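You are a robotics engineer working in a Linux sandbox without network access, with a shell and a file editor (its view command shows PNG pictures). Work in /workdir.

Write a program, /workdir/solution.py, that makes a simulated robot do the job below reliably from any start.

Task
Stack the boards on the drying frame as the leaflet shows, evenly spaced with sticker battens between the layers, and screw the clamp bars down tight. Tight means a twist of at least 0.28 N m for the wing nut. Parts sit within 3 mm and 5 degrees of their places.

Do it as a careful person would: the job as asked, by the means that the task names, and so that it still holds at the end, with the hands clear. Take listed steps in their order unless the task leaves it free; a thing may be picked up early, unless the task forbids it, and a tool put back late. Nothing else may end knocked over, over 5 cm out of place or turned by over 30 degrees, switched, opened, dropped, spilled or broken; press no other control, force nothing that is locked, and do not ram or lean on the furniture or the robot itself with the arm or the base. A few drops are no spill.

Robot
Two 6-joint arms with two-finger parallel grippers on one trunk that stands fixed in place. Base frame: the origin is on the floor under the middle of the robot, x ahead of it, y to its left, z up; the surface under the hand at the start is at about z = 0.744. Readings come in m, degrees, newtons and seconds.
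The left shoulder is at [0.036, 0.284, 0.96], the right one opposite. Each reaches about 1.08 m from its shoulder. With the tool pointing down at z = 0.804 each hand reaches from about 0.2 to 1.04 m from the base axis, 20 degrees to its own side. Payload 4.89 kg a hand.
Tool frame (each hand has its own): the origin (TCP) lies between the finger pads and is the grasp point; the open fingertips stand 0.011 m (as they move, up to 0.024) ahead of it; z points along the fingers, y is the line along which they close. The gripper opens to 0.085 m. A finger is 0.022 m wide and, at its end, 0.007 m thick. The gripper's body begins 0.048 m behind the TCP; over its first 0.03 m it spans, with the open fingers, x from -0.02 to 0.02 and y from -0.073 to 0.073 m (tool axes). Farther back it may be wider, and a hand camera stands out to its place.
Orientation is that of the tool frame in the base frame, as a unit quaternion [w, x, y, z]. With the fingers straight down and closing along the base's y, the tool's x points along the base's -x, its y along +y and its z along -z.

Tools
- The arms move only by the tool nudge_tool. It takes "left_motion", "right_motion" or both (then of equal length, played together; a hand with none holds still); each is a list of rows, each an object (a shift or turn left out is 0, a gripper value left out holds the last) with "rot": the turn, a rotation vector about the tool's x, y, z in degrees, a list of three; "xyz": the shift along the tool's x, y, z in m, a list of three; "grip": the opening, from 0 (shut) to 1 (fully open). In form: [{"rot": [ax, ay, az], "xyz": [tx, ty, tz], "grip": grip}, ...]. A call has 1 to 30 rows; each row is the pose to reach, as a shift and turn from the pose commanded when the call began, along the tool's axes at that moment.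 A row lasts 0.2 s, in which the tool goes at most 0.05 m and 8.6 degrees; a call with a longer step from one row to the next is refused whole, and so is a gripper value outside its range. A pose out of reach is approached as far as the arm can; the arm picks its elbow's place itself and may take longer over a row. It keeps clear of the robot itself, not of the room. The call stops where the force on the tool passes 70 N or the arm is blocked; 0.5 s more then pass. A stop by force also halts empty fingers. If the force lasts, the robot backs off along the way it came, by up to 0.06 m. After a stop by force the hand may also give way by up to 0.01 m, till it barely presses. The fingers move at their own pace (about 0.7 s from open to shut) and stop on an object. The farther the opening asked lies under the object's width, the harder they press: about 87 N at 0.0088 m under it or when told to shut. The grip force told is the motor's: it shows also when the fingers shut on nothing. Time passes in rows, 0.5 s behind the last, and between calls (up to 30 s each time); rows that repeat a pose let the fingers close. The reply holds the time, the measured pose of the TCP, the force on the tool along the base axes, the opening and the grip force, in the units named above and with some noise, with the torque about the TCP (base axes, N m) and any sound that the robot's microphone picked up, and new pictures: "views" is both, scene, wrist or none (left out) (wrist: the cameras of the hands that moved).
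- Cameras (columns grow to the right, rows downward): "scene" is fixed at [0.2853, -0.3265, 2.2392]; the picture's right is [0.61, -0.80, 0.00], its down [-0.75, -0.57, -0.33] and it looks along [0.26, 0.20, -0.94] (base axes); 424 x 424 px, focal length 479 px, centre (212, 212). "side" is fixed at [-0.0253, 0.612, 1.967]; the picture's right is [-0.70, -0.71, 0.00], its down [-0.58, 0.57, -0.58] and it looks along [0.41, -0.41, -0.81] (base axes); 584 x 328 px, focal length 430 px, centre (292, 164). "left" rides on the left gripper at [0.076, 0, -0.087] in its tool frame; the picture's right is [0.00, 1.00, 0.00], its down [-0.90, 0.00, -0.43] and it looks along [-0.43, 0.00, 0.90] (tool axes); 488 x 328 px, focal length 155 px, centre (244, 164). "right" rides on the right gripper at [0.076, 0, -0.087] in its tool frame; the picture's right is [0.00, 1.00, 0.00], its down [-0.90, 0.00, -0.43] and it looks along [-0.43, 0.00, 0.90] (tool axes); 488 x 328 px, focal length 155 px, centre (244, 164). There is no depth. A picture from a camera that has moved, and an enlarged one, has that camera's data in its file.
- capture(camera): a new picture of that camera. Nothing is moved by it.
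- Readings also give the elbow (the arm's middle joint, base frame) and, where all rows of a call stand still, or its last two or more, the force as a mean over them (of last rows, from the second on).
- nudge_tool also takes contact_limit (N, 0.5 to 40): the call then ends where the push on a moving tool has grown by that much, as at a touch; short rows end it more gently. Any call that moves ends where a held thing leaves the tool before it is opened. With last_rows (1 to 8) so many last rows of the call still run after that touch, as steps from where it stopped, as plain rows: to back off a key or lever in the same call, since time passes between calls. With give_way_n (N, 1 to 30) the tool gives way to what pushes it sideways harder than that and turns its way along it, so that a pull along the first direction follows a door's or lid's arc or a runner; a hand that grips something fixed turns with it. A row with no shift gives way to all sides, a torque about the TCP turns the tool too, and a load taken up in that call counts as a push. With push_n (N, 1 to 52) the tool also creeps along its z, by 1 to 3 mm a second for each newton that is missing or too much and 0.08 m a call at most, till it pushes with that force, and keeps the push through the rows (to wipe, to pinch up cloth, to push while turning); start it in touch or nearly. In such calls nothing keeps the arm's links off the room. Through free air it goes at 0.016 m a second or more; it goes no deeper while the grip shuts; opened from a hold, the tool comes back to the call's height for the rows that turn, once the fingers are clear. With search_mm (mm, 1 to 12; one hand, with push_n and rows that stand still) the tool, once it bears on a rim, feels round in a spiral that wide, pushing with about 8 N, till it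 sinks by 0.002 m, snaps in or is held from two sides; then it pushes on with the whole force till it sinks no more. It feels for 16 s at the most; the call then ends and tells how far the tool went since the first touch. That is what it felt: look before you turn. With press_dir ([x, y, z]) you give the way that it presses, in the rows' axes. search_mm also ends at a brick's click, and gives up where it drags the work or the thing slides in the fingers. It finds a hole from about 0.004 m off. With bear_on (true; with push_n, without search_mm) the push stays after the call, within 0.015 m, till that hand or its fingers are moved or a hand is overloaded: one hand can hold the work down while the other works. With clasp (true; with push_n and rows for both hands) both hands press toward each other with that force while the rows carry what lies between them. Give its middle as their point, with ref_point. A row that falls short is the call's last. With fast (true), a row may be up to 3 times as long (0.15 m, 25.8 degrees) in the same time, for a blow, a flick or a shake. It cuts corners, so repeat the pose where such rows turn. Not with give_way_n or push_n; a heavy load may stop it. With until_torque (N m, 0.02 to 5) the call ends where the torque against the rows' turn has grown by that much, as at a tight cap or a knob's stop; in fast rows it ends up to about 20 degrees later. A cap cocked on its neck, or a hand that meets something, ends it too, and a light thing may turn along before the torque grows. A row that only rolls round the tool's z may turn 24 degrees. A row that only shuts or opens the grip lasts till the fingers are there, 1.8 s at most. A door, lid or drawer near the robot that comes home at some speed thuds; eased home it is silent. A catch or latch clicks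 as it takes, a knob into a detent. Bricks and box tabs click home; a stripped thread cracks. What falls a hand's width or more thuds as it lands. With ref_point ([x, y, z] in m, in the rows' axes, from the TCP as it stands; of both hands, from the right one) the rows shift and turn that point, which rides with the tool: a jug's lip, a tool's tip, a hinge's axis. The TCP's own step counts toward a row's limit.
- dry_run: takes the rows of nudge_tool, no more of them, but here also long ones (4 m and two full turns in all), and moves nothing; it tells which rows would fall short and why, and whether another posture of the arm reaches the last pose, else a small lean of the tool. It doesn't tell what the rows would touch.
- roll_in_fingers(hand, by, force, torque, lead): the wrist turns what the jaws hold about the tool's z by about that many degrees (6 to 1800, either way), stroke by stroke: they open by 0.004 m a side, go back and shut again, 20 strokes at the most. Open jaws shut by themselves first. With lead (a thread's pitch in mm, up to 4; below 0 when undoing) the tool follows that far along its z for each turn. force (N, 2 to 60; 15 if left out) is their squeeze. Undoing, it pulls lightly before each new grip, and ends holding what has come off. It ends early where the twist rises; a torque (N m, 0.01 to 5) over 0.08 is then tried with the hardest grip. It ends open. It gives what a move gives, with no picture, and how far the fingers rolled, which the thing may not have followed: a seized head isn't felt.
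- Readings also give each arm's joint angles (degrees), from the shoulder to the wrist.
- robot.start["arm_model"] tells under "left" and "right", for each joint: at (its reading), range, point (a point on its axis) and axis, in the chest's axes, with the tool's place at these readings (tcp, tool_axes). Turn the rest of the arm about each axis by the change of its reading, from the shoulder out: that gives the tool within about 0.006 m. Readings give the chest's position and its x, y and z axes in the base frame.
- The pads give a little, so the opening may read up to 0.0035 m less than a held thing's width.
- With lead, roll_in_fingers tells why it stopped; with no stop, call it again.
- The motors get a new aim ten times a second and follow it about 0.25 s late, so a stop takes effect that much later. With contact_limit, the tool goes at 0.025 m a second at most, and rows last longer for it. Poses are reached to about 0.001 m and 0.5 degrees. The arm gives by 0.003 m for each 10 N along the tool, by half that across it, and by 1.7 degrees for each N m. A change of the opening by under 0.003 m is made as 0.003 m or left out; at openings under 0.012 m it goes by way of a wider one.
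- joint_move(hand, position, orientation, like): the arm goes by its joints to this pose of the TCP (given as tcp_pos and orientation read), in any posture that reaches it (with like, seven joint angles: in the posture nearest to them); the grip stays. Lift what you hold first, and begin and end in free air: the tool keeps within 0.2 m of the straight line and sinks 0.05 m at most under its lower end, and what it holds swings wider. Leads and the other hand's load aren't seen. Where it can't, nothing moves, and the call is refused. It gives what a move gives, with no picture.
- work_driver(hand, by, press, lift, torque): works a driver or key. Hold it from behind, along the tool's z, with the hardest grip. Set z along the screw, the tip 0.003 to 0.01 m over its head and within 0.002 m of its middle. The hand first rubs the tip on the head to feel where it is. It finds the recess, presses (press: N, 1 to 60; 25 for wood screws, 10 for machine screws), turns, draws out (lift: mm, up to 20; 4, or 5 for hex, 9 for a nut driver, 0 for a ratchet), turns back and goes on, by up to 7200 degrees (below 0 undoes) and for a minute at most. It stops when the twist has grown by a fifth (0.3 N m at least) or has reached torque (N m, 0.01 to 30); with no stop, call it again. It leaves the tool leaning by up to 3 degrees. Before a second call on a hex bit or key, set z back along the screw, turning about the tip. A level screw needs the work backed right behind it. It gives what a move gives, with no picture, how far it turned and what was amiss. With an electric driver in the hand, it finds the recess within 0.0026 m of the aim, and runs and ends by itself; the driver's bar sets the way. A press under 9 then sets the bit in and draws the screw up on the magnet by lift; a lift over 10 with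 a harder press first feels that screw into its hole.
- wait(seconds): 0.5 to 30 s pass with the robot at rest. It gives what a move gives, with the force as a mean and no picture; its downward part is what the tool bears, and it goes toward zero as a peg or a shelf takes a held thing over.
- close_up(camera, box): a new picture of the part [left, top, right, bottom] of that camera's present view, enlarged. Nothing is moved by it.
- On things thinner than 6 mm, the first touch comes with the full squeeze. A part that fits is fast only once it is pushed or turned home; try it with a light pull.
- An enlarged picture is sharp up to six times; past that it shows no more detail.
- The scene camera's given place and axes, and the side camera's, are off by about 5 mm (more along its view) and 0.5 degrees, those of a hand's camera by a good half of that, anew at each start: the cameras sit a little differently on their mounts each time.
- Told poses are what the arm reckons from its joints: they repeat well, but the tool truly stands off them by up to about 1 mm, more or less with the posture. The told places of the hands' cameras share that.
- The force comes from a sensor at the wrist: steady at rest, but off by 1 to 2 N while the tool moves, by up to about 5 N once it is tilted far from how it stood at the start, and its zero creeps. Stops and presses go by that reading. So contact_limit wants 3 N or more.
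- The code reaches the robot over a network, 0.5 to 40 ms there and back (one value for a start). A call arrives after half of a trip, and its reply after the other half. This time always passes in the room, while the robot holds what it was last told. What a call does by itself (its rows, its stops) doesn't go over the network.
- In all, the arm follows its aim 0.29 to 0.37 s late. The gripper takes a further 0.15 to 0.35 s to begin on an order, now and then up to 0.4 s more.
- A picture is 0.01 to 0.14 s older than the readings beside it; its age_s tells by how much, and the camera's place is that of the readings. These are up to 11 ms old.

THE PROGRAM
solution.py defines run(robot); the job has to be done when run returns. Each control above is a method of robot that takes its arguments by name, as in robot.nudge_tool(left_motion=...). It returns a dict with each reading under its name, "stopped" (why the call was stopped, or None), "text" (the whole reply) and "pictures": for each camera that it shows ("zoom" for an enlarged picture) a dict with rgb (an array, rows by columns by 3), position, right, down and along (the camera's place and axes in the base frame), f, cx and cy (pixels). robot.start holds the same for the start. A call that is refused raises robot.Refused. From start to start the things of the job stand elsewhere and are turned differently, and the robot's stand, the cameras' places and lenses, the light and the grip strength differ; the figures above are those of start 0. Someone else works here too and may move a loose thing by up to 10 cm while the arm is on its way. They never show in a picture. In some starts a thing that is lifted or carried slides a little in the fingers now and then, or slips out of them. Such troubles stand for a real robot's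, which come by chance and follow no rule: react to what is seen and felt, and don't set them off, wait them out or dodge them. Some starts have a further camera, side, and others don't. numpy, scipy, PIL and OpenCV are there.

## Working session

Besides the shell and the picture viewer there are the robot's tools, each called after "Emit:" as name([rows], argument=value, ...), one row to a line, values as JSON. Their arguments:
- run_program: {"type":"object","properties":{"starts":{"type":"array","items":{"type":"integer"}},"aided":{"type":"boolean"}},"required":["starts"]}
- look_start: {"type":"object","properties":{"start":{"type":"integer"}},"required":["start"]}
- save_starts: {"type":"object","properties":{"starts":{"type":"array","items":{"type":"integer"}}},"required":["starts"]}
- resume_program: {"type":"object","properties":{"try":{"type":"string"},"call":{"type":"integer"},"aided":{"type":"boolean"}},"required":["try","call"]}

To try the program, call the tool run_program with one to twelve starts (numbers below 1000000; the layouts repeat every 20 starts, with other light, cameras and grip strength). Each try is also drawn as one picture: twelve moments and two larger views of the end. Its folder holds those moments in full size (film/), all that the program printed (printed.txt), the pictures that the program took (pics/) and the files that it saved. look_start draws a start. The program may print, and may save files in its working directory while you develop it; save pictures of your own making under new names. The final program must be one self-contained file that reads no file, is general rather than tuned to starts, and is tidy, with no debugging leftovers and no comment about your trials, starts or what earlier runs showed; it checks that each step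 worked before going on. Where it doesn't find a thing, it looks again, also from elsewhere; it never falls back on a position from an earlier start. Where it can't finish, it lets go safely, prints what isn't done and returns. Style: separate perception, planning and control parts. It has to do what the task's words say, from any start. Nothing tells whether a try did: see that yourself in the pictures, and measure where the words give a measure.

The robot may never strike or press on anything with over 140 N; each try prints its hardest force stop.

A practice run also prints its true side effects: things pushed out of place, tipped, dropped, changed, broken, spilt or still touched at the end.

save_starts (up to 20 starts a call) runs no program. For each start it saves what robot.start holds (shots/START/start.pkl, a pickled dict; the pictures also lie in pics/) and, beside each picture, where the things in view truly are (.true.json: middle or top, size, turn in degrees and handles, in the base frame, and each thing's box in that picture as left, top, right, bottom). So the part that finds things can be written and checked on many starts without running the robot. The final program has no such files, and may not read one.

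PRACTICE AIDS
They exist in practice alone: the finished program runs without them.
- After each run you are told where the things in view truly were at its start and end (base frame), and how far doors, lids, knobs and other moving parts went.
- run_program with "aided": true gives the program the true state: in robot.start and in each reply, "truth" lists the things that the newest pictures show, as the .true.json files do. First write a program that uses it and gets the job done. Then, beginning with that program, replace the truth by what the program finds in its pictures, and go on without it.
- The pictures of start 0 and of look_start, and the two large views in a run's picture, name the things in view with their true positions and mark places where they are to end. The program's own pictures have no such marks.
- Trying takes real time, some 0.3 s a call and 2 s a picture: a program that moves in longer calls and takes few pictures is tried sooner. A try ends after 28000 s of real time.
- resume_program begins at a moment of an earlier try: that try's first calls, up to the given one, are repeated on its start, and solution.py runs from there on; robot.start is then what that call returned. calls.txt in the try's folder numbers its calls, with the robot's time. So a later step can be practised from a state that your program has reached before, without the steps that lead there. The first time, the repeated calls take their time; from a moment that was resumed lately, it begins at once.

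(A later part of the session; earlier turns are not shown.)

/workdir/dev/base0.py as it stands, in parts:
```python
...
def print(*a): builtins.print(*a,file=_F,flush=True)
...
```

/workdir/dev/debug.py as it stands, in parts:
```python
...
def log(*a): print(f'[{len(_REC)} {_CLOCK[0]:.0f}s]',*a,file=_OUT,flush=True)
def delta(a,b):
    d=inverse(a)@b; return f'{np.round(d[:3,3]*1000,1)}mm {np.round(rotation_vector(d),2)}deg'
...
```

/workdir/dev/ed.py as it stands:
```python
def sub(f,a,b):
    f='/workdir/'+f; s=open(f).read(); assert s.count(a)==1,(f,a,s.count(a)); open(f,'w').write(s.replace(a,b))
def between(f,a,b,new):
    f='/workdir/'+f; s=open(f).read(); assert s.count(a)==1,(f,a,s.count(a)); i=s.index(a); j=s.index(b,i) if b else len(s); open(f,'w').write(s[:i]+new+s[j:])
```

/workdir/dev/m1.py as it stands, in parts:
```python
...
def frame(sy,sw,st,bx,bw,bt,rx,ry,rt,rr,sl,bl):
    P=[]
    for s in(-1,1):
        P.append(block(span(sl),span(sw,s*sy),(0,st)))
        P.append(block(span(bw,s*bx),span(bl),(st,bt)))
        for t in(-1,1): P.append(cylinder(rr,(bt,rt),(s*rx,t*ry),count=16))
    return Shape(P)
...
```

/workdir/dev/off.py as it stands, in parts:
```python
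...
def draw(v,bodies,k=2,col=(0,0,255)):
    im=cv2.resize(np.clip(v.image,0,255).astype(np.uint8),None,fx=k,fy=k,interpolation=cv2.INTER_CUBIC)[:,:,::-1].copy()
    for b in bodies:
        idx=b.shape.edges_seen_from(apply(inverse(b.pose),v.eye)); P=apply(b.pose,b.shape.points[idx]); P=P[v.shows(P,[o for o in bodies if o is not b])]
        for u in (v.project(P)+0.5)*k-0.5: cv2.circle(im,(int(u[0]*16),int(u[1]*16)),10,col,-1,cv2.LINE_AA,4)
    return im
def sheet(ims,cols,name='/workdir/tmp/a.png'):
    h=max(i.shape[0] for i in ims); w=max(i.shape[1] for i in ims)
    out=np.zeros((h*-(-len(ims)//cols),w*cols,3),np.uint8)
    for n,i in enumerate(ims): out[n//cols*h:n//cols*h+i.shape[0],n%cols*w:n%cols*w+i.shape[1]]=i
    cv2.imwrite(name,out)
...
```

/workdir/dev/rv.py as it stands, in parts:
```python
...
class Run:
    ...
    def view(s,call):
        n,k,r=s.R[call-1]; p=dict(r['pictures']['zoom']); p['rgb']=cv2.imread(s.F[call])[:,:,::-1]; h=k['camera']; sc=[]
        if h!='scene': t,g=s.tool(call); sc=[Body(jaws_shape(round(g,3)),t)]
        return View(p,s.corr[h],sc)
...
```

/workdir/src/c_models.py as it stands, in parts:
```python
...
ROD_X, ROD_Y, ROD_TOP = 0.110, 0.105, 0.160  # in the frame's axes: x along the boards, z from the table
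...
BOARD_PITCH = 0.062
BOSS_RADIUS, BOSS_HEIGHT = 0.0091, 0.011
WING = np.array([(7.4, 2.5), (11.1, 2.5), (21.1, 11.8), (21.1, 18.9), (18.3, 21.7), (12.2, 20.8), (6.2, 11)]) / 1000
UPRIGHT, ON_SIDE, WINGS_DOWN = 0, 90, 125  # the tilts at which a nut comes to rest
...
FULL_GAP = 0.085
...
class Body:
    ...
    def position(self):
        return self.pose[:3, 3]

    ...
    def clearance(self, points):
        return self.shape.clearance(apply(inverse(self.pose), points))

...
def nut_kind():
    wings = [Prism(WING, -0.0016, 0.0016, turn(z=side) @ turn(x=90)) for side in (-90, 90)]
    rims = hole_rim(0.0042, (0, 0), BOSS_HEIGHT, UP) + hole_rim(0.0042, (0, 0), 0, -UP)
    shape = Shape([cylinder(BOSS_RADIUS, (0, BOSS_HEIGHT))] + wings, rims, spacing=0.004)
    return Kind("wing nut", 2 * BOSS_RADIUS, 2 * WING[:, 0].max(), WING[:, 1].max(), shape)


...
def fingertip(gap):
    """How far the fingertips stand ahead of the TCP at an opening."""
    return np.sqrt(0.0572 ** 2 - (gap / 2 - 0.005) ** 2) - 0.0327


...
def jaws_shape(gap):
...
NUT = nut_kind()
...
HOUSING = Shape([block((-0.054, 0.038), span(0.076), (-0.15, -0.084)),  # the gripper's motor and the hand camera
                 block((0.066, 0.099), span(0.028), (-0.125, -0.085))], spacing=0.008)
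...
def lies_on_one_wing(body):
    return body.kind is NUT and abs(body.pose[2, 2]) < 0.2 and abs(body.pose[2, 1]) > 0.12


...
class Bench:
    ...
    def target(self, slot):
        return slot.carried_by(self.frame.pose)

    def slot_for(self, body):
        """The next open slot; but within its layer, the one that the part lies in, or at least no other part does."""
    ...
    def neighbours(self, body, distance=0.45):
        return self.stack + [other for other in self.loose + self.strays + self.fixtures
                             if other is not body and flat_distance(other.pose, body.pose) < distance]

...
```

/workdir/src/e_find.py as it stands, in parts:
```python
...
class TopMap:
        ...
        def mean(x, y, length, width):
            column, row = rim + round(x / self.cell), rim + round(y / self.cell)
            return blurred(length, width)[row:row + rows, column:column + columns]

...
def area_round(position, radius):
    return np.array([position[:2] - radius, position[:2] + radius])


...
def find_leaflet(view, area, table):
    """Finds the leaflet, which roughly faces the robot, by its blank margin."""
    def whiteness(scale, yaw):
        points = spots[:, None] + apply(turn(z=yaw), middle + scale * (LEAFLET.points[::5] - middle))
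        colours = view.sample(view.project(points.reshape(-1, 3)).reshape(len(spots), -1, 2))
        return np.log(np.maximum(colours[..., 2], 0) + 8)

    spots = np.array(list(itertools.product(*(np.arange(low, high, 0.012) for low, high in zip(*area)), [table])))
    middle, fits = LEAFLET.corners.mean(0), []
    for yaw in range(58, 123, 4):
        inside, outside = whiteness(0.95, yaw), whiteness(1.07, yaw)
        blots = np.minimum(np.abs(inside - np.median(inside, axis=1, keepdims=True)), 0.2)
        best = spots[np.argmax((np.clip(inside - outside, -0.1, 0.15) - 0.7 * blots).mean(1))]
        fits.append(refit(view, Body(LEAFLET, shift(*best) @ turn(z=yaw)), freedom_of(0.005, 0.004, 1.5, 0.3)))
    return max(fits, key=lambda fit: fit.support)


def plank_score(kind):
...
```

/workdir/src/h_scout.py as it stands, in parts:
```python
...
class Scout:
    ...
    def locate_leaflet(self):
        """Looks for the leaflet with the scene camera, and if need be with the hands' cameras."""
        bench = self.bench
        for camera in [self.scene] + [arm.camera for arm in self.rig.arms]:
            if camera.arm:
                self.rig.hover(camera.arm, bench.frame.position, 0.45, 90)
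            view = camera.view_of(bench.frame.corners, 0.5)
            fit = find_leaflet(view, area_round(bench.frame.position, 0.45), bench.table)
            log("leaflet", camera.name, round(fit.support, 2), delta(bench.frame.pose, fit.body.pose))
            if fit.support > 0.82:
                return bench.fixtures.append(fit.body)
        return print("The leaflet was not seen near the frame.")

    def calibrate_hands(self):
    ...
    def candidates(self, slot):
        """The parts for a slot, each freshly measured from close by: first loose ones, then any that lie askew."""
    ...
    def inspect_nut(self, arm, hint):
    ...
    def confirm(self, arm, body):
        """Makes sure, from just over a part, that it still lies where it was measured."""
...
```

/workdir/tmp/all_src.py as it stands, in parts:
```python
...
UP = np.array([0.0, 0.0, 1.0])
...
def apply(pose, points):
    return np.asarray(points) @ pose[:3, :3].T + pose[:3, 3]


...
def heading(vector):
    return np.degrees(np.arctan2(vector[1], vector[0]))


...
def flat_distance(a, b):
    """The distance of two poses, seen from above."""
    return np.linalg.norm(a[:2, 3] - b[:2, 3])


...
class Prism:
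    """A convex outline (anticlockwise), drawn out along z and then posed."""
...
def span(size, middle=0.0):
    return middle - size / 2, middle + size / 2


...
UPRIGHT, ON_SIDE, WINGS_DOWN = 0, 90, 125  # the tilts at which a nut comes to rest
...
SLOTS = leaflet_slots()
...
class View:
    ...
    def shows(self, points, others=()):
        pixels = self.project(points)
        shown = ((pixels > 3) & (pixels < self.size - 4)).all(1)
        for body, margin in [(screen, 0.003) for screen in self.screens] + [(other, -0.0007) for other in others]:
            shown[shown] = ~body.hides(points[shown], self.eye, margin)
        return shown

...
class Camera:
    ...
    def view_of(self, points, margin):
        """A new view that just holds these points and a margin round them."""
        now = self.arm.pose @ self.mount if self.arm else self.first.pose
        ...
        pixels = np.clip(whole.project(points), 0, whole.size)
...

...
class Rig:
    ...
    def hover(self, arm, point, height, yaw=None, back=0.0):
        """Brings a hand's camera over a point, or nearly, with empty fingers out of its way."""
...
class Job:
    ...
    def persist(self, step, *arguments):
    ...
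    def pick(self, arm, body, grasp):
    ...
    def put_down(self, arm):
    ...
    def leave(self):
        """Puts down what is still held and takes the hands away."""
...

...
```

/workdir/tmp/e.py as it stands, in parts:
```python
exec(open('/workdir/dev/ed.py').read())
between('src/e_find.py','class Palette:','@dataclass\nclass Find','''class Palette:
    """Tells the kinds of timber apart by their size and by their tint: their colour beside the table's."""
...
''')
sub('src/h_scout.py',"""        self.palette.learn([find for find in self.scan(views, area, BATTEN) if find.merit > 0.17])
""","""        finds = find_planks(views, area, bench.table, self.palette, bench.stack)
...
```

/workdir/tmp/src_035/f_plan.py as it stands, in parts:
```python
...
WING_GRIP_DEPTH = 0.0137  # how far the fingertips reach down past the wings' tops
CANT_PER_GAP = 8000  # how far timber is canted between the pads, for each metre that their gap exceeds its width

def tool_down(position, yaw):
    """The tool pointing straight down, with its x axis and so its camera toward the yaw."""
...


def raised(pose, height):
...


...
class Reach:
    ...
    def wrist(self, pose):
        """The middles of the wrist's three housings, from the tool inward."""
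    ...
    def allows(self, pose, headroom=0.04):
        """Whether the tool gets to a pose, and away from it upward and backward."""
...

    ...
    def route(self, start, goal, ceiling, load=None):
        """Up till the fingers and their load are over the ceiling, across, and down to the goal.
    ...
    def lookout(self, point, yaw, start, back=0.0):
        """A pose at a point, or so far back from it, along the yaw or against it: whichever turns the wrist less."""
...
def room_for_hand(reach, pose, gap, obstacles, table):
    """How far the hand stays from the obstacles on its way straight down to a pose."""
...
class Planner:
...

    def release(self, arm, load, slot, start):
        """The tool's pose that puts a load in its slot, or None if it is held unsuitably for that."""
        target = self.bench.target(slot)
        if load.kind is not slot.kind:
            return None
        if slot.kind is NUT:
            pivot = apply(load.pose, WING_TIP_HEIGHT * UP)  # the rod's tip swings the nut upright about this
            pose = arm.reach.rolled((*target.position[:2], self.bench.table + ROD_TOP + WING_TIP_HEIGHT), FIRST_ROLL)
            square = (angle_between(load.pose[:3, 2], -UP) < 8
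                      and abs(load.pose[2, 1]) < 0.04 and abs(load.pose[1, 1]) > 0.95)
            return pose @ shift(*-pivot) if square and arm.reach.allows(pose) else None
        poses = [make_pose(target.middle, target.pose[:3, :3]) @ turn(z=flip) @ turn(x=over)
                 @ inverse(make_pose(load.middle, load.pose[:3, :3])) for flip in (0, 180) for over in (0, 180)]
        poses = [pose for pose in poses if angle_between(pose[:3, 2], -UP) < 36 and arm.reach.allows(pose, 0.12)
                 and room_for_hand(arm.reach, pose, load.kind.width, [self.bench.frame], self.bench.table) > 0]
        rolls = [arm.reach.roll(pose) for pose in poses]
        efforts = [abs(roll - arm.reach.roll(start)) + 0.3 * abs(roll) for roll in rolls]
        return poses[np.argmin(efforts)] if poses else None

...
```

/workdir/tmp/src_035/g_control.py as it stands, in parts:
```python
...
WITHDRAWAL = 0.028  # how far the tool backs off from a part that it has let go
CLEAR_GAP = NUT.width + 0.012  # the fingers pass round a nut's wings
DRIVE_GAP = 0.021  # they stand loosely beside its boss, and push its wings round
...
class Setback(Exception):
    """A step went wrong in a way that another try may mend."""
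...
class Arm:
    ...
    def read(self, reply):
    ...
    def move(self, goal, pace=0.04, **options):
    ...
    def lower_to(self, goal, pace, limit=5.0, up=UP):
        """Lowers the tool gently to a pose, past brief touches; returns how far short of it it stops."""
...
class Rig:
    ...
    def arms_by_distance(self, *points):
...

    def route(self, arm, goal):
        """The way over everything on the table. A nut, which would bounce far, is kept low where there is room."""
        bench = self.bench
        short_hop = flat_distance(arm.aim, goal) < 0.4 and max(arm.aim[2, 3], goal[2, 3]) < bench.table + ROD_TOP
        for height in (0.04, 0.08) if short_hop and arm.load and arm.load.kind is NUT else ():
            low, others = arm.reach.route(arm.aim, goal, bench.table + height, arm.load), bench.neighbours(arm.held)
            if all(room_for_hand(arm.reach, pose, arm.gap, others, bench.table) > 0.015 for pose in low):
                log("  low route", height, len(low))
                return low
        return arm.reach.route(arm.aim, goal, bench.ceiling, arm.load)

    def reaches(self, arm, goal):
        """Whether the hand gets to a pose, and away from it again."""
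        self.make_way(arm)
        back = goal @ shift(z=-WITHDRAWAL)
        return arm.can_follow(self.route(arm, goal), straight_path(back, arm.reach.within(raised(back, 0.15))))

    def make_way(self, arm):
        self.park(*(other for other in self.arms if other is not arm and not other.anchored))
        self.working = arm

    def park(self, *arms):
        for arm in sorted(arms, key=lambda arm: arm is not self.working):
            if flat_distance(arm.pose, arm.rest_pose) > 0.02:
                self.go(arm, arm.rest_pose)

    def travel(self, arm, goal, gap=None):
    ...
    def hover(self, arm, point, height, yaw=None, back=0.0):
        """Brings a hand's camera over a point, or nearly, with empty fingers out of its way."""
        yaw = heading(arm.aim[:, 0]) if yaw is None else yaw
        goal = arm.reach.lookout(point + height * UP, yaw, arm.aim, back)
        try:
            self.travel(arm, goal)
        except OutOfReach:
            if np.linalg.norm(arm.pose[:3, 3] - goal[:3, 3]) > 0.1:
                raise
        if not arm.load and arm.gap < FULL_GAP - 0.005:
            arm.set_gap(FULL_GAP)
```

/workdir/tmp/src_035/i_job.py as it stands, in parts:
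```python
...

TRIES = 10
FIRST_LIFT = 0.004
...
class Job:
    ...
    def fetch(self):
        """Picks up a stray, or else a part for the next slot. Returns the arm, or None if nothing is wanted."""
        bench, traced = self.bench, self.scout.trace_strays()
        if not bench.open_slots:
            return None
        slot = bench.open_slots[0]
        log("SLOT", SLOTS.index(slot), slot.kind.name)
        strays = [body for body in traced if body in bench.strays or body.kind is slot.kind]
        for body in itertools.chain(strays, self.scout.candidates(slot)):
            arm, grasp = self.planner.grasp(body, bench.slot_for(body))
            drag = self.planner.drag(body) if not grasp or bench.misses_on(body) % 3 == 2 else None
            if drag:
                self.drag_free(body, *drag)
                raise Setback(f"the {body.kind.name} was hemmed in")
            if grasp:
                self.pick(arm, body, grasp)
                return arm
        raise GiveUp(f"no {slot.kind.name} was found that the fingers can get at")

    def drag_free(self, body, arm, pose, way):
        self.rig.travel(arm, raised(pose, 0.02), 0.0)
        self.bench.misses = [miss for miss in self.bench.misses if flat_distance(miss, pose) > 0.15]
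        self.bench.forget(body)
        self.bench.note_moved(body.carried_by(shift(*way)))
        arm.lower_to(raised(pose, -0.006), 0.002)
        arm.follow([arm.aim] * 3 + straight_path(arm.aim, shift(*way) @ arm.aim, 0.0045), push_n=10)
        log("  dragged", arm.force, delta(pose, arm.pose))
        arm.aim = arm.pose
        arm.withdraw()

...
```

```bash
cd /workdir && cat > tmp/e1.py <<'E'
exec(open('/workdir/dev/ed.py').read())
sub('src/e_find.py','''0.004, 1.5, 0.3)))
    return max(fits, key=lambda fit: fit.support)
''','''0.004, 1.5, 0.3)))
    fits = [fit for fit in fits if view.shows(fit.body.points).mean() > 0.6]
    return max(fits, key=lambda fit: fit.support, default=None)
''')
sub('src/h_scout.py','''            log("leaflet", camera.name, round(fit.support, 2), delta(bench.frame.pose, fit.body.pose))
            if fit.support > 0.82:
''','''            log("leaflet", camera.name, fit and (round(fit.support, 2), delta(bench.frame.pose, fit.body.pose)))
            if fit and fit.support > 0.8:
''')
# routes and hovering
between('src/g_control.py','''    def route(self, arm, goal):''','''    def reaches(self''','''    def route(self, arm, goal):
        """The way over everything on the table. A nut, which would bounce far, is kept low where there is room."""
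        bench = self.bench
        short_hop = flat_distance(arm.aim, goal) < 0.4 and max(arm.aim[2, 3], goal[2, 3]) < bench.table + ROD_TOP
        for height in (0.04, 0.08) if short_hop and arm.load and arm.load.kind is NUT else ():
            low, others = arm.reach.route(arm.aim, goal, bench.table + height, arm.load), bench.neighbours(arm.held)
            if all(room_for_hand(arm.reach, pose, arm.gap, others, bench.table) > 0.015 for pose in low):
                log("  low route", height, len(low))
                return low
        wanted = min(FIXTURE_ROOM, *(self.fixture_room(arm, end) for end in (arm.aim, goal))) - 0.003
        for extra in (0, 0.04, 0.08, 0.12):
            path = arm.reach.route(arm.aim, goal, bench.ceiling + extra, arm.load)
            if all(self.fixture_room(arm, pose) > wanted for pose in path):
                break
        log("  high route", extra) if extra else None
        return path

    def fixture_room(self, arm, pose):
        """How far a hand at a pose, with its wrist and its load, stays from the fixtures."""
        gap, load = (round(arm.gap, 3), [arm.load]) if arm.load else (FULL_GAP, [])
        points = apply(pose, np.vstack([piece.points[::3] for piece in [HOUSING, jaws_shape(gap)] + load]))
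        return min((min(body.clearance(points).min(), body.clearance(arm.reach.wrist(pose)).min() - 0.07)
                    for body in self.bench.fixtures), default=np.inf)

''')
sub('src/g_control.py','''        goal = arm.reach.lookout(point + height * UP, yaw, arm.aim, back)
''','''        for extra in np.arange(0, 0.2, 0.015):
            goal = arm.reach.lookout(point + (height + extra) * UP, yaw, arm.aim, back)
            if self.fixture_room(arm, goal) > FIXTURE_ROOM:
                break
        log("  high hover", extra) if extra else None
''')
sub('src/g_control.py','''CLEAR_GAP = NUT.width''','''FIXTURE_ROOM = 0.035
CLEAR_GAP = NUT.width''')
# levelling
sub('src/c_models.py','''BOSS_RADIUS, BOSS_HEIGHT = 0.0091, 0.011
''','''BOSS_RADIUS, BOSS_HEIGHT, WING_THICKNESS = 0.0091, 0.011, 0.0032
''')
sub('src/c_models.py','Prism(WING, -0.0016, 0.0016, turn','Prism(WING, *span(WING_THICKNESS), turn')
sub('src/f_plan.py','''CANT_PER_GAP =''','''LEVELLING_GAP = 0.0255  # the fingertips stand on both wings of a nut that lies on its side
CANT_PER_GAP =''')
sub('src/f_plan.py','''    def release(self, arm, load, slot, start):''','''    def levelling(self, nut):
        """The arm and the tool's pose that press the raised wing of a nut down till both are level, or None."""
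        bench = self.bench
        spot = apply(nut.pose, (0, BOSS_RADIUS * nut.pose[2, 1] / 2, 0.009))  # halfway along the boss's roll
        height = nut.position[2] + WING_THICKNESS / 2 + fingertip(LEVELLING_GAP)
        poses = [tool_down((*spot[:2], height), heading(nut.pose[:, 2]) + flip) for flip in (0, 180)]
        arms = self.rig.arms_by_distance(nut.position, bench.target(bench.slot_for(nut)).position)
        return next(((arm, pose) for arm in arms for pose in poses if arm.reach.allows(pose)
                     and room_for_hand(arm.reach, pose, LEVELLING_GAP, bench.neighbours(nut), bench.table) > 0
                     and self.rig.reaches(arm, pose)), None)

    def release(self, arm, load, slot, start):''')
sub('src/i_job.py','''            arm, grasp = self.planner.grasp(body, bench.slot_for(body))
''','''            body = self.levelled(body)
            arm, grasp = self.planner.grasp(body, bench.slot_for(body))
''')
sub('src/i_job.py','''    def drag_free(self, body''','''    def levelled(self, body):
        """Rolls a nut that lies on one wing back, so that the pads get at both tips; returns the part as it then is."""
        for _ in range(2):
            plan = self.planner.levelling(body) if lies_on_one_wing(body) and body in self.bench.loose else None
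            if not plan:
                break
            arm, pose = plan
            self.rig.travel(arm, raised(pose, 0.03), LEVELLING_GAP)
            self.scout.confirm(arm, body)
            arm.move(raised(pose, 0.01), pace=0.007)
            arm.lower_to(raised(pose, -0.001), 0.0007, limit=3)
            log("  LEVEL", delta(pose, arm.pose), arm.force)
            arm.move(raised(arm.aim, 0.005), pace=0.0004)
            body = self.scout.inspect_nut(arm, body)
            if not body:
                raise Setback("the wing nut was lost from sight")
        return body

    def drag_free(self, body''')
sub('src/i_job.py','TRIES = 10','TRIES = 12')
E
python3 tmp/e1.py; cat dev/final.sh dev/build.sh; cat dev/resume.py; dev/L 035_start338 1015 1040 170 | head -30
```

```text
#!/bin/bash
# final.sh [out] : the clean build
cd /workdir; out=${1:-solution.py}
cat src/*.py | grep -v '^ *log(' | python3 -c "
import sys,re
sys.stdout.write(re.sub(r'\n{4,}','\n\n\n',sys.stdin.read()))" > $out
python3 -m py_compile $out; awk 'length>120 {print FILENAME": "FNR": "length": "$0}' $out; python3 -m pyflakes $out 2>&1 | head; grep -n "log(\|delta(" $out | grep -v np.log; wc -l $out
#!/bin/bash
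cd /workdir; cat src/*.py dev/debug.py $1 > solution.py; python3 -c "import solution"

def _resume_job(robot):
    S=_pickle.load(open('/workdir/tmp/state.pkl','rb')); now=robot.start; robot.start=S['start']
    job=Job(robot); b=job.bench; K={k.name:k for k in BOARDS+(BATTEN,BAR,NUT)}
    b.frame=Body(FRAME,S['frame']); b.table=S['table']; b.loose=[part(K[n],p) for n,p in S['loose']]; b.strays=[part(K[n],p) for n,p in S.get('strays',[])]
    b.filled={SLOTS[i]:SLOTS[i].at(p) for i,p in S['filled']} if 'filled' in S else {s:s for s in SLOTS[:S['stacked']]}; b.outline=S['table_top']
    for c in [job.scout.scene]+[a.camera for a in job.rig.arms]: c.correction=S['corr'][c.name]
    for a in job.rig.arms: a.read(now); a.aim=S['aims'][a.name]
    job.rig.working=max(job.rig.arms,key=lambda a:flat_distance(a.pose,a.rest_pose))
    for k in job.scout.palette.tints: job.scout.palette.tints[k]=S['tints'][k.name]
    job.scout.survey=lambda:None
    return job
def _run(robot):
    job=_resume_job(robot)
    try: job.work()
    except GiveUp as e: log('GIVEUP',e)
    _after(job); job.leave(); job.report()
def _after(job): pass
[1015 1852s] SLOT 18 wing nut
[1020 1863s] nut None
[1026 1875s] rolls [(0.68, 0.57), (0.66, 0.55), (0.86, 0.67), (0.64, 0.53), (0.91, 0.92)]
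[1026 1875s] nut (0.91, array([ 0.6446, -0.3609, 0.7397]), array([-0.9397, -0.342 , 0. ]), '[ 0. 8.4 -0.7]mm [ 3.34 0.59 -19.99]deg')
[1027 1875s] grasp 10.49 right [-0.0169 -0.0016 0.0153] [-0.1804 -0.0621 -0.9816] 0.0562 room 0.0003 roll -114
[1027 1875s] drag wing nut [-0.0066 -0.0023 0. ] -7.07 -7.0 True
[1029 1882s] still there 0.96 0.92 [ 1.3 0.6 -0.7]mm [0. 0. 0.]deg
[1032 1890s] SETBACK the fingers did not close on the wing nut [ 0.6503 -0.3641 0.7622]
[1032 1890s] SLOT 18 wing nut
[1037 1901s] nut None
```

```bash
cd /workdir && cat > tmp/e1.py <<'E'
exec(open('/workdir/dev/ed.py').read())
sub('src/h_scout.py','''                return bench.fixtures.append(fit.body)
        return print("The leaflet was not seen near the frame.")
''','''                bench.fixtures = [fit.body]
                return
        print("The leaflet was not seen near the frame.")
''')
E
python3 tmp/e1.py; tail -25 dev/debug.py | cut -c1-220; cat > dev/lev.py <<'E'


def _run(robot):
    job=Job(robot); b=job.bench; job.persist(job.scout.survey)
    arm=job.rig.arms[0]; job.rig.hover(arm,b.frame.position,0.45,90)
    fit=find_leaflet(arm.camera.view_of(b.frame.corners,0.5),area_round(b.frame.position,0.45),b.table)
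    log('leaflet by hand',fit and (round(fit.support,2),delta(b.fixtures[0].pose,fit.body.pose)))
    rests=job.planner.rests
    job.planner.rests=lambda arm,spot,tilt: rests(arm,spot,tilt) if tilt==ON_SIDE else []
    def step():
        for body in job.scout.candidates(SLOTS[-1]):
            log('BEFORE',body.pose[2,:3])
            body=job.levelled(body)
            log('AFTER',body.pose[2,:3])
            arm,grasp=job.planner.grasp(body,SLOTS[-1])
            if grasp:
                job.pick(arm,body,grasp); job.put_down(arm); return
    for _ in range(7): job.persist(step)
    job.leave()
E
dev/build.sh dev/lev.py
```

```text
            except s.Refused as e:
                _REC.append((n,k,str(e))); log('REFUSED',n,e); raise
            q=dict(r); q['pictures']={c:{a:b for a,b in p.items() if a!='rgb'} for c,p in r.get('pictures',{}).items()}
            _REC.append((n,k,q)); _CLOCK[0]=r.get('clock',_CLOCK[0])
            x=[l for l in r['text'].split('\n') if not l.startswith(('left_','right_','chest','clock')) and 'joints allow' not in l and 'mean' not in l and 'stops so far' not in l]
            if n!='close_up' and x and 'every row' not in r['text']: log('    ~',' | '.join(x).replace("the force on the tool changed by as much as was asked; the commanded pose now lies on the row's line, as far along a
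            return r
        return f
_run=run
def run(robot):
    global _OUT
    if not getattr(robot,'replaying',0) is True: _OUT=open('out.txt','w')
    t=_time.time()
    try: _run(_Rec(robot))
    except Exception:
        log(_tb.format_exc()); raise
    finally:
        log('END real',round(_time.time()-t),'cpu',round(_time.process_time()))
        if _OUT: _pickle.dump((robot.start,_REC),open('rec.pkl','wb'))
def _creep(job,view):
    b=job.bench; out=[]
    for slot in SLOTS[10:13]:
        t=b.target(slot); o=[b.frame]+[b.target(x) for x in b.filled if x is not slot]
        d=inverse(t.pose)@refit(view,t,(0.003,0.002,0,0,0,1),o).body.pose; out.append((round(d[0,3]*1e3,1),round(d[1,3]*1e3,1),round(rotation_vector(d)[2],1)))
    return out
```

Emit:
run_program(starts=[321,338,107,311])

```text
start 321: the program crashed; ended at 198 s after 85 calls; force stops 0; side effects: dr nut is still touched; picture: runs/036_start321/film.png
truly, at the start (base frame, m): drying frame middle [0.482, 0.153, 0.821], turned -84.0 degrees; dark board middle [0.248, 0.472, 0.75], turned -88.0 degrees; dark board middle [0.538, 0.506, 0.75], turned -83.0 degrees; dark board middle [0.355, -0.262, 0.75], turned -82.0 degrees; sticker batten middle [0.481, -0.201, 0.748], turned -85.0 degrees; sticker batten middle [0.526, -0.169, 0.748], turned -81.0 degrees; orange board middle [0.329, 0.465, 0.75], turned -83.0 degrees; orange board middle [0.464, 0.489, 0.75], turned -83.0 degrees; orange board middle [0.7, 0.558, 0.75], turned -79.0 degrees; sticker batten middle [0.585, -0.181, 0.748], turned -88.0 degrees; sticker batten middle [0.643, -0.174, 0.748], turned -83.0 degrees; pale board middle [0.394, 0.507, 0.75], turned 95.0 degrees; pale board middle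 [0.616, 0.511, 0.75], turned -81.0 degrees; pale board middle [0.42, -0.216, 0.75], turned -85.0 degrees; clamp bar middle [0.691, -0.125, 0.752], turned 95.0 degrees; clamp bar middle [0.758, -0.135, 0.752], turned -77.0 degrees
truly, at the end (base frame, m): drying frame middle [0.482, 0.153, 0.821], turned -84.0 degrees; dark board middle [0.248, 0.472, 0.75], turned -88.0 degrees; dark board middle [0.538, 0.506, 0.75], turned -83.0 degrees; dark board middle [0.355, -0.262, 0.75], turned -82.0 degrees; sticker batten middle [0.481, -0.201, 0.748], turned -85.0 degrees; sticker batten middle [0.526, -0.169, 0.748], turned -81.0 degrees; orange board middle [0.329, 0.465, 0.75], turned -83.0 degrees; orange board middle [0.464, 0.489, 0.75], turned -83.0 degrees; orange board middle [0.7, 0.558, 0.75], turned -79.0 degrees; sticker batten middle [0.585, -0.181, 0.748], turned -88.0 degrees; sticker batten middle [0.643, -0.174, 0.748], turned -83.0 degrees; pale board middle [0.394, 0.507, 0.75], turned 95.0 degrees; pale board middle [0.616, 0.511, 0.75], turned -81.0 degrees; pale board middle [0.42, -0.216, 0.75], turned -85.0 degrees; clamp bar middle [0.691, -0.125, 0.752], turned 95.0 degrees; clamp bar middle [0.758, -0.135, 0.752], turned -77.0 degrees
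Setback: there is no free place for the wing nut
Setback: there is no free place for the wing nut
Setback: there is no free place for the wing nut
Setback: there is no free place for the wing nut
Setback: there is no free place for the wing nut
Setback: there is no free place for the wing nut
Setback: there is no free place for the wing nut
Setback: there is no free place for the wing nut
Setback: there is no free place for the wing nut
Setback: there is no free place for the wing nut
Setback: there is no free place for the wing nut
Setback: there is no free place for the wing nut
Traceback (most recent call last):
  File "solution.py", line 2405, in run
    try: _run(_Rec(robot))
         ~~~~^^^^^^^^^^^^^
  File "solution.py", line 2434, in _run
    for _ in range(7): job.persist(step)
                       ~~~~~~~~~~~^^^^^^
  File "solution.py", line 2085, in persist
    raise GiveUp(reason)
<run_path>.GiveUp: there is no free place for the wing nut

start 338: the program crashed; ended at 169 s after 77 calls; force stops 0; side effects: dr nut is still touched; picture: runs/036_start338/film.png
truly, at the start (base frame, m): drying frame middle [0.668, -0.065, 0.811], turned -68.0 degrees; dark board middle [0.387, 0.234, 0.74], turned -81.0 degrees; dark board middle [0.673, 0.298, 0.74], turned -74.0 degrees; dark board middle [0.54, -0.449, 0.74], turned -76.0 degrees; sticker batten middle [0.685, -0.383, 0.738], turned -77.0 degrees; sticker batten middle [0.736, -0.392, 0.738], turned -77.0 degrees; orange board middle [0.463, 0.237, 0.74], turned -76.0 degrees; orange board middle [0.592, 0.311, 0.74], turned -76.0 degrees; orange board middle [0.824, 0.373, 0.74], turned -85.0 degrees; sticker batten middle [0.798, -0.423, 0.738], turned -79.0 degrees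; sticker batten middle [0.831, -0.347, 0.738], turned -77.0 degrees; pale board middle [0.535, 0.254, 0.74], turned -76.0 degrees; pale board middle [0.751, 0.305, 0.74], turned -77.0 degrees; pale board middle [0.631, -0.462, 0.74], turned -76.0 degrees; clamp bar middle [0.902, -0.355, 0.742], turned -72.0 degrees; clamp bar middle [0.97, -0.376, 0.742], turned -75.0 degrees
truly, at the end (base frame, m): drying frame middle [0.668, -0.065, 0.811], turned -68.0 degrees; dark board middle [0.387, 0.234, 0.74], turned -81.0 degrees; dark board middle [0.673, 0.298, 0.74], turned -74.0 degrees; dark board middle [0.54, -0.449, 0.74], turned -76.0 degrees; sticker batten middle [0.685, -0.383, 0.738], turned -77.0 degrees; sticker batten middle [0.736, -0.392, 0.738], turned -77.0 degrees; orange board middle [0.463, 0.237, 0.74], turned -76.0 degrees; orange board middle [0.592, 0.311, 0.74], turned -76.0 degrees; orange board middle [0.824, 0.373, 0.74], turned -85.0 degrees; sticker batten middle [0.798, -0.423, 0.738], turned -79.0 degrees; sticker batten middle [0.831, -0.347, 0.738], turned -77.0 degrees; pale board middle [0.535, 0.254, 0.74], turned -76.0 degrees; pale board middle [0.751, 0.305, 0.74], turned -77.0 degrees; pale board middle [0.631, -0.462, 0.74], turned -76.0 degrees; clamp bar middle [0.902, -0.355, 0.742], turned -72.0 degrees; clamp bar middle [0.97, -0.376, 0.742], turned -75.0 degrees
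Setback: the wing nut slipped out of the fingers
Setback: there is no free place for the wing nut
Setback: there is no free place for the wing nut
Setback: there is no free place for the wing nut
Setback: there is no free place for the wing nut
Setback: there is no free place for the wing nut
Setback: there is no free place for the wing nut
Setback: there is no free place for the wing nut
Setback: there is no free place for the wing nut
Setback: there is no free place for the wing nut
Setback: there is no free place for the wing nut
Setback: there is no free place for the wing nut
Traceback (most recent call last):
  File "solution.py", line 2405, in run
    try: _run(_Rec(robot))
         ~~~~^^^^^^^^^^^^^
  File "solution.py", line 2434, in _run
    for _ in range(7): job.persist(step)
                       ~~~~~~~~~~~^^^^^^
  File "solution.py", line 2085, in persist
    raise GiveUp(reason)
<run_path>.GiveUp: there is no free place for the wing nut

start 107: the program ran to its end; ended at 1216 s after 515 calls; force stops 0; side effects: none; picture: runs/036_start107/film.png
truly, at the start (base frame, m): drying frame middle [0.662, -0.065, 0.811], turned -90.0 degrees; dark board middle [0.48, 0.334, 0.74], turned -107.0 degrees; dark board middle [0.771, 0.271, 0.74], turned -99.0 degrees; dark board middle [0.358, -0.363, 0.74], turned -98.0 degrees; sticker batten middle [0.504, -0.351, 0.738], turned -103.0 degrees; sticker batten middle [0.549, -0.403, 0.738], turned -103.0 degrees; orange board middle [0.551, 0.3, 0.74], turned -100.0 degrees; orange board middle [0.69, 0.297, 0.74], turned -100.0 degrees; orange board middle [0.936, 0.28, 0.74], turned -99.0 degrees; sticker batten middle [0.604, -0.398, 0.738], turned -96.0 degrees; sticker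 batten middle [0.671, -0.425, 0.738], turned -99.0 degrees; pale board middle [0.624, 0.287, 0.74], turned -100.0 degrees; pale board middle [0.846, 0.303, 0.74], turned -100.0 degrees; pale board middle [0.44, -0.372, 0.74], turned -101.0 degrees; clamp bar middle [0.732, -0.4, 0.742], turned -98.0 degrees; clamp bar middle [0.781, -0.427, 0.742], turned -100.0 degrees
truly, at the end (base frame, m): drying frame middle [0.662, -0.065, 0.811], turned -90.0 degrees; dark board middle [0.48, 0.334, 0.74], turned -107.0 degrees; dark board middle [0.771, 0.271, 0.74], turned -99.0 degrees; dark board middle [0.358, -0.363, 0.74], turned -98.0 degrees; sticker batten middle [0.504, -0.351, 0.738], turned -103.0 degrees; sticker batten middle [0.549, -0.403, 0.738], turned -103.0 degrees; orange board middle [0.551, 0.3, 0.74], turned -100.0 degrees; orange board middle [0.69, 0.297, 0.74], turned -100.0 degrees; orange board middle [0.936, 0.28, 0.74], turned -99.0 degrees; sticker batten middle [0.604, -0.398, 0.738], turned -96.0 degrees; sticker batten middle [0.671, -0.425, 0.738], turned -99.0 degrees; pale board middle [0.624, 0.287, 0.74], turned -100.0 degrees; pale board middle [0.846, 0.303, 0.74], turned -100.0 degrees; pale board middle [0.44, -0.372, 0.74], turned -101.0 degrees; clamp bar middle [0.732, -0.4, 0.742], turned -98.0 degrees; clamp bar middle [0.781, -0.427, 0.742], turned -100.0 degrees
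Setback: the wing nut slipped out of the fingers
Setback: the fingers did not close on the wing nut
Setback: the fingers did not close on the wing nut

start 311: the program ran to its end; ended at 785 s after 374 calls; force stops 0; side effects: none; picture: runs/036_start311/film.png
truly, at the start (base frame, m): drying frame middle [0.537, -0.024, 0.818], turned -95.0 degrees; dark board middle [0.359, 0.353, 0.747], turned -91.0 degrees; dark board middle [0.662, 0.381, 0.747], turned -94.0 degrees; dark board middle [0.311, -0.395, 0.747], turned -94.0 degrees; sticker batten middle [0.45, -0.342, 0.745], turned -94.0 degrees; sticker batten middle [0.492, -0.363, 0.745], turned -95.0 degrees; orange board middle [0.446, 0.332, 0.747], turned -94.0 degrees; orange board middle [0.594, 0.297, 0.747], turned -94.0 degrees; orange board middle [0.803, 0.294, 0.747], turned -92.0 degrees; sticker batten middle [0.562, -0.332, 0.745], turned -97.0 degrees; sticker batten middle [0.617, -0.34, 0.745], turned -94.0 degrees; pale board middle [0.505, 0.319, 0.747], turned -95.0 degrees; pale board middle [0.723, 0.306, 0.747], turned -96.0 degrees; pale board middle [0.382, -0.364, 0.747], turned -91.0 degrees; clamp bar middle [0.675, -0.346, 0.749], turned 92.0 degrees; clamp bar middle [0.775, -0.397, 0.749], turned -98.0 degrees
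truly, at the end (base frame, m): drying frame middle [0.537, -0.024, 0.818], turned -95.0 degrees; dark board middle [0.359, 0.353, 0.747], turned -91.0 degrees; dark board middle [0.662, 0.381, 0.747], turned -94.0 degrees; dark board middle [0.311, -0.395, 0.747], turned -94.0 degrees; sticker batten middle [0.45, -0.342, 0.745], turned -94.0 degrees; sticker batten middle [0.492, -0.363, 0.745], turned -95.0 degrees; orange board middle [0.446, 0.332, 0.747], turned -94.0 degrees; orange board middle [0.594, 0.297, 0.747], turned -94.0 degrees; orange board middle [0.803, 0.294, 0.747], turned -92.0 degrees; sticker batten middle [0.562, -0.332, 0.745], turned -97.0 degrees; sticker batten middle [0.617, -0.34, 0.745], turned -94.0 degrees; pale board middle [0.505, 0.319, 0.747], turned -95.0 degrees; pale board middle [0.723, 0.306, 0.747], turned -96.0 degrees; pale board middle [0.382, -0.364, 0.747], turned -91.0 degrees; clamp bar middle [0.675, -0.346, 0.749], turned 92.0 degrees; clamp bar middle [0.775, -0.397, 0.749], turned -98.0 degrees
Setback: the wing nut was lost from sight
```

```bash
cd /workdir && for s in 321 338 107 311; do echo == $s; grep -h "leaflet\|BEFORE\|AFTER\|LEVEL\|SETBACK\|high \|nut None" runs/036_start$s/out.txt | grep -v "no free" | sed 's/  */ /g' | cut -c1-120; done
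```

```text
== 321
[40 78s] leaflet scene (0.93, '[ -3.9 -295.5 2.4]mm [-0.24 0.01 0.48]deg')
[43 110s] leaflet by hand (0.94, '[ 0.3 1.7 -0.5]mm [-0.77 -0.26 0.67]deg')
[51 135s] BEFORE [-1. -0. 0.]
[51 135s] AFTER [-1. -0. 0.]
[74 171s] BEFORE [0. 0. 1.]
[74 171s] AFTER [0. 0. 1.]
== 338
[41 81s] leaflet scene (1.0, '[ -42.8 -280.9 12.2]mm [ 0.16 -0.26 -12.51]deg')
[44 112s] leaflet by hand None
[50 126s] BEFORE [-1. 0. 0.]
[50 126s] AFTER [-1. 0. 0.]
[62 144s] SETBACK the wing nut slipped out of the fingers [ 0.4666 -0.1529 0.9458]
[67 155s] BEFORE [0. 0. 1.]
[67 155s] AFTER [0. 0. 1.]
== 107
[41 82s] leaflet scene (1.0, '[330.3 327.5 -6. ]mm [ 0.74 -0.08 -10.06]deg')
[44 112s] leaflet by hand None
[46 122s] high route 0.08
[53 140s] BEFORE [-1. -0. 0.]
[53 140s] AFTER [-1. -0. 0.]
[53 140s] high route 0.08
[65 167s] SETBACK the wing nut slipped out of the fingers [ 0.4737 -0.0583 0.7974]
[65 167s] high hover 0.03
[67 176s] high route 0.08
[70 183s] high hover 0.03
[72 189s] BEFORE [0. 0. 1.]
[72 189s] AFTER [0. 0. 1.]
[72 189s] high route 0.08
[79 213s] BEFORE [0. 0. 1.]
[79 213s] AFTER [0. 0. 1.]
[88 226s] high route 0.12
[89 226s] high route 0.12
[96 243s] high hover 0.03
[96 243s] high route 0.04
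[99 249s] high hover 0.03
[101 256s] high route 0.04
[103 259s] BEFORE [-0.9397 0.342 0. ]
[103 259s] high route 0.12
[104 259s] high route 0.12
[109 272s] LEVEL [-0.5 -0.1 -0.3]mm [-0.22 0.06 -0.14]deg [0.1 0. 2.8]
[110 276s] high route 0.12
[117 293s] high route 0.12
[118 293s] high route 0.12
[122 304s] LEVEL [-0.3 0.3 -0. ]mm [ 0. -0. 0.21]deg [ 0.1 -0.2 3.4]
[123 307s] high route 0.12
[130 323s] AFTER [-0.9397 0.342 0. ]
[137 334s] SETBACK the fingers did not close on the wing nut [ 0.4202 -0.0673 0.7604]
[144 349s] BEFORE [-0.9397 0.342 0. ]
[144 349s] high route 0.12
[145 349s] high route 0.12
[149 360s] LEVEL [ 0. 0.4 -0.1]mm [ 0.11 -0.02 -0.03]deg [-0.2 0.4 2.3]
[150 364s] high route 0.12
[157 380s] high route 0.12
[158 380s] high route 0.12
[163 392s] LEVEL [-0.3 0.1 -0.2]mm [ 0.09 -0.14 -0.08]deg [0.2 0. 3. ]
[164 396s] high route 0.12
[171 412s] AFTER [-0.9397 -0.342 0. ]
[180 424s] high route 0.12
[181 424s] high route 0.12
[188 442s] high route 0.12
[190 451s] high route 0.08
[197 469s] BEFORE [-0.9397 -0.342 0. ]
[197 469s] AFTER [-0.9397 -0.342 0. ]
[201 479s] BEFORE [0. 0. 1.]
[201 479s] AFTER [0. 0. 1.]
[201 479s] high route 0.08
[203 488s] high route 0.12
[230 536s] BEFORE [-0.9397 -0.342 0. ]
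[237 552s] LEVEL [0.2 0.2 0. ]mm [-0.3 0.17 0.14]deg [-0.7 -0.5 3.5]
[250 579s] LEVEL [ 0.4 -0.2 0.1]mm [-0.06 -0.1 -0.01]deg [-0.6 0.4 1.7]
[258 596s] AFTER [-0.9397 -0.342 0. ]
[274 618s] high hover 0.075
[277 624s] high hover 0.075
[281 632s] BEFORE [-0.9397 0.342 0. ]
[281 632s] AFTER [-0.9397 0.342 0. ]
[291 646s] high route 0.12
[292 646s] high route 0.12
[299 660s] high route 0.08
[301 669s] high route 0.08
[308 687s] high hover 0.03
[310 690s] BEFORE [0. 0. 1.]
[310 690s] AFTER [0. 0. 1.]
[310 690s] high hover 0.03
[312 692s] high hover 0.03
[314 698s] BEFORE [0. 0. 1.]
[314 698s] AFTER [0. 0. 1.]
[322 712s] BEFORE [-0.8192 0. -0.5736]
[322 712s] AFTER [-0.8192 0. -0.5736]
[322 712s] high hover 0.075
[322 712s] high route 0.12
[324 716s] high hover 0.075
[326 721s] BEFORE [0. 0. 1.]
[326 721s] AFTER [0. 0. 1.]
[339 754s] high hover 0.075
[341 767s] high hover 0.075
[343 773s] BEFORE [0. 0. 1.]
[343 773s] AFTER [0. 0. 1.]
[343 773s] high hover 0.03
[343 773s] high route 0.08
[345 776s] high hover 0.03
[347 782s] BEFORE [0. 0. 1.]
[347 782s] AFTER [0. 0. 1.]
[347 782s] high route 0.08
[356 811s] high hover 0.075
[358 823s] high hover 0.075
[362 833s] BEFORE [-0.8192 0. -0.5736]
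[362 833s] AFTER [-0.8192 0. -0.5736]
[362 833s] high route 0.04
[382 894s] high hover 0.075
[385 913s] high hover 0.075
[387 918s] BEFORE [0. 0. 1.]
[387 918s] AFTER [0. 0. 1.]
[387 918s] high route 0.08
[393 932s] BEFORE [-0.9397 0.342 0. ]
[393 932s] AFTER [-0.9397 0.342 0. ]
[393 932s] high route 0.08
[395 941s] high route 0.12
[396 941s] high route 0.12
[402 957s] SETBACK the fingers did not close on the wing nut [ 0.4217 -0.0328 0.7577]
[402 957s] high hover 0.03
[402 957s] high route 0.12
[404 966s] high route 0.08
[407 974s] high hover 0.03
[409 979s] BEFORE [0. 0. 1.]
[409 979s] AFTER [0. 0. 1.]
[409 979s] high hover 0.075
[409 979s] high route 0.08
[411 983s] high hover 0.075
[413 989s] BEFORE [0. 0. 1.]
[413 989s] AFTER [0. 0. 1.]
[413 989s] high route 0.08
[421 1004s] BEFORE [-0.8192 0. -0.5736]
[421 1004s] AFTER [-0.8192 0. -0.5736]
[421 1004s] high hover 0.075
[421 1004s] high route 0.08
[427 1023s] high hover 0.075
[431 1033s] BEFORE [-0.8192 0. -0.5736]
[431 1033s] AFTER [-0.8192 0. -0.5736]
[437 1046s] BEFORE [-0.8192 -0. -0.5736]
[437 1046s] AFTER [-0.8192 -0. -0.5736]
[442 1051s] high route 0.08
[447 1074s] BEFORE [0. 0. 1.]
[447 1074s] AFTER [0. 0. 1.]
[464 1105s] high route 0.12
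[472 1131s] BEFORE [-0.9397 0.342 0. ]
[477 1141s] LEVEL [-0.2 -0.1 -0.1]mm [-0.08 -0.14 0.15]deg [-0.6 0.6 3.3]
[490 1169s] LEVEL [-0.3 -0.3 -0.1]mm [ 0. 0. -0.]deg [-0.3 -0.3 3. ]
[498 1188s] AFTER [-0.9397 -0.342 0. ]
== 311
[41 79s] leaflet scene (1.0, '[ 8.9 -292.9 8. ]mm [0.32 0.17 1.43]deg')
[44 109s] leaflet by hand (0.98, '[ 1.1 -1.5 -6.3]mm [-2.11 -0.19 0.44]deg')
[52 134s] BEFORE [-1. 0. 0.]
[52 134s] AFTER [-1. 0. 0.]
[73 169s] high hover 0.015
[75 171s] BEFORE [-0.9397 0.342 0. ]
[83 197s] LEVEL [ 0.4 0.2 -0. ]mm [-0.06 -0.1 0.01]deg [ 0.4 -0.2 2.2]
[89 210s] high hover 0.045
[96 222s] LEVEL [-0.3 -0.1 0. ]mm [ 0.1 -0.06 0.14]deg [0.2 0.3 1.1]
[102 234s] high hover 0.06
[104 236s] AFTER [-0.9397 0.342 0. ]
[128 282s] high hover 0.015
[130 284s] BEFORE [-0.9397 0.342 0. ]
[138 310s] LEVEL [-0.3 -0.1 -0. ]mm [0.06 0.1 0.3 ]deg [ 0.5 -0.2 1.8]
[144 323s] high hover 0.045
[151 334s] LEVEL [0.2 0.3 0.1]mm [ 0.06 0.1 -0.01]deg [0.5 0.5 1.2]
[157 346s] high hover 0.06
[159 348s] AFTER [-0.9397 0.342 0. ]
[183 393s] high hover 0.015
[185 396s] BEFORE [-0.9397 0.342 0. ]
[193 421s] LEVEL [-0. -0.1 -0.1]mm [ 0.19 -0.12 -0.12]deg [ 0.7 -0.1 3.2]
[199 434s] high hover 0.06
[206 446s] LEVEL [-0.1 -0.1 0.1]mm [ 0.1 -0.06 0.09]deg [ 0.1 -0.1 2.3]
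[212 458s] high hover 0.06
[214 460s] AFTER [-0.9397 0.342 0. ]
[238 506s] high hover 0.015
[240 508s] BEFORE [-0.9848 0.1736 0. ]
[248 534s] LEVEL [0.5 0.1 0.2]mm [ 0.22 0.13 -0.24]deg [0.8 0.2 0.6]
[254 546s] high hover 0.06
[261 558s] LEVEL [-0.2 0.1 0.4]mm [ 0.06 0.1 -0.26]deg [0.5 0.3 2.4]
[267 570s] high hover 0.06
[269 572s] AFTER [-0.9397 0.342 0. ]
[293 618s] high hover 0.015
[295 620s] BEFORE [-0.9397 0.342 0. ]
[303 646s] LEVEL [-0.1 0.3 0.4]mm [-0.1 0.06 0.18]deg [0.2 0.1 2.9]
[309 658s] high hover 0.045
[316 670s] LEVEL [-0.2 -0.6 0.2]mm [-0.13 0.22 -0.07]deg [-0.3 -0.5 2.8]
[322 682s] SETBACK the wing nut was lost from sight [ 0.8236 -0.0567 0.9664]
[331 708s] BEFORE [-1. 0. 0.]
[331 708s] AFTER [-1. 0. 0.]
[353 744s] high hover 0.045
[355 747s] BEFORE [-0.8192 0. -0.5736]
[355 747s] AFTER [-0.8192 0. -0.5736]
```

```bash
cd /workdir && cat > tmp/v1.py <<'E'
exec(open('/workdir/dev/rv.py').read())
ims=[]
for n,cs in (('036_start107',(41,44)),('036_start338',(44,))):
  r=Run(n)
  for c in cs:
    v=r.view(c); fit=find_leaflet(v,area_round(r.frame.position,0.45),r.table); print(v.size,fit and (fit.support,fit.strength,fit.body.position))
    ims.append(draw(v,[fit.body] if fit else [],1))
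sheet(ims,3)
E
python3 tmp/v1.py
```

```text
[424 424] (np.float64(1.0), np.float32(0.71298647), array([0.325, 0.276, 0.721]))
[488 328] None
[488 328] None
```

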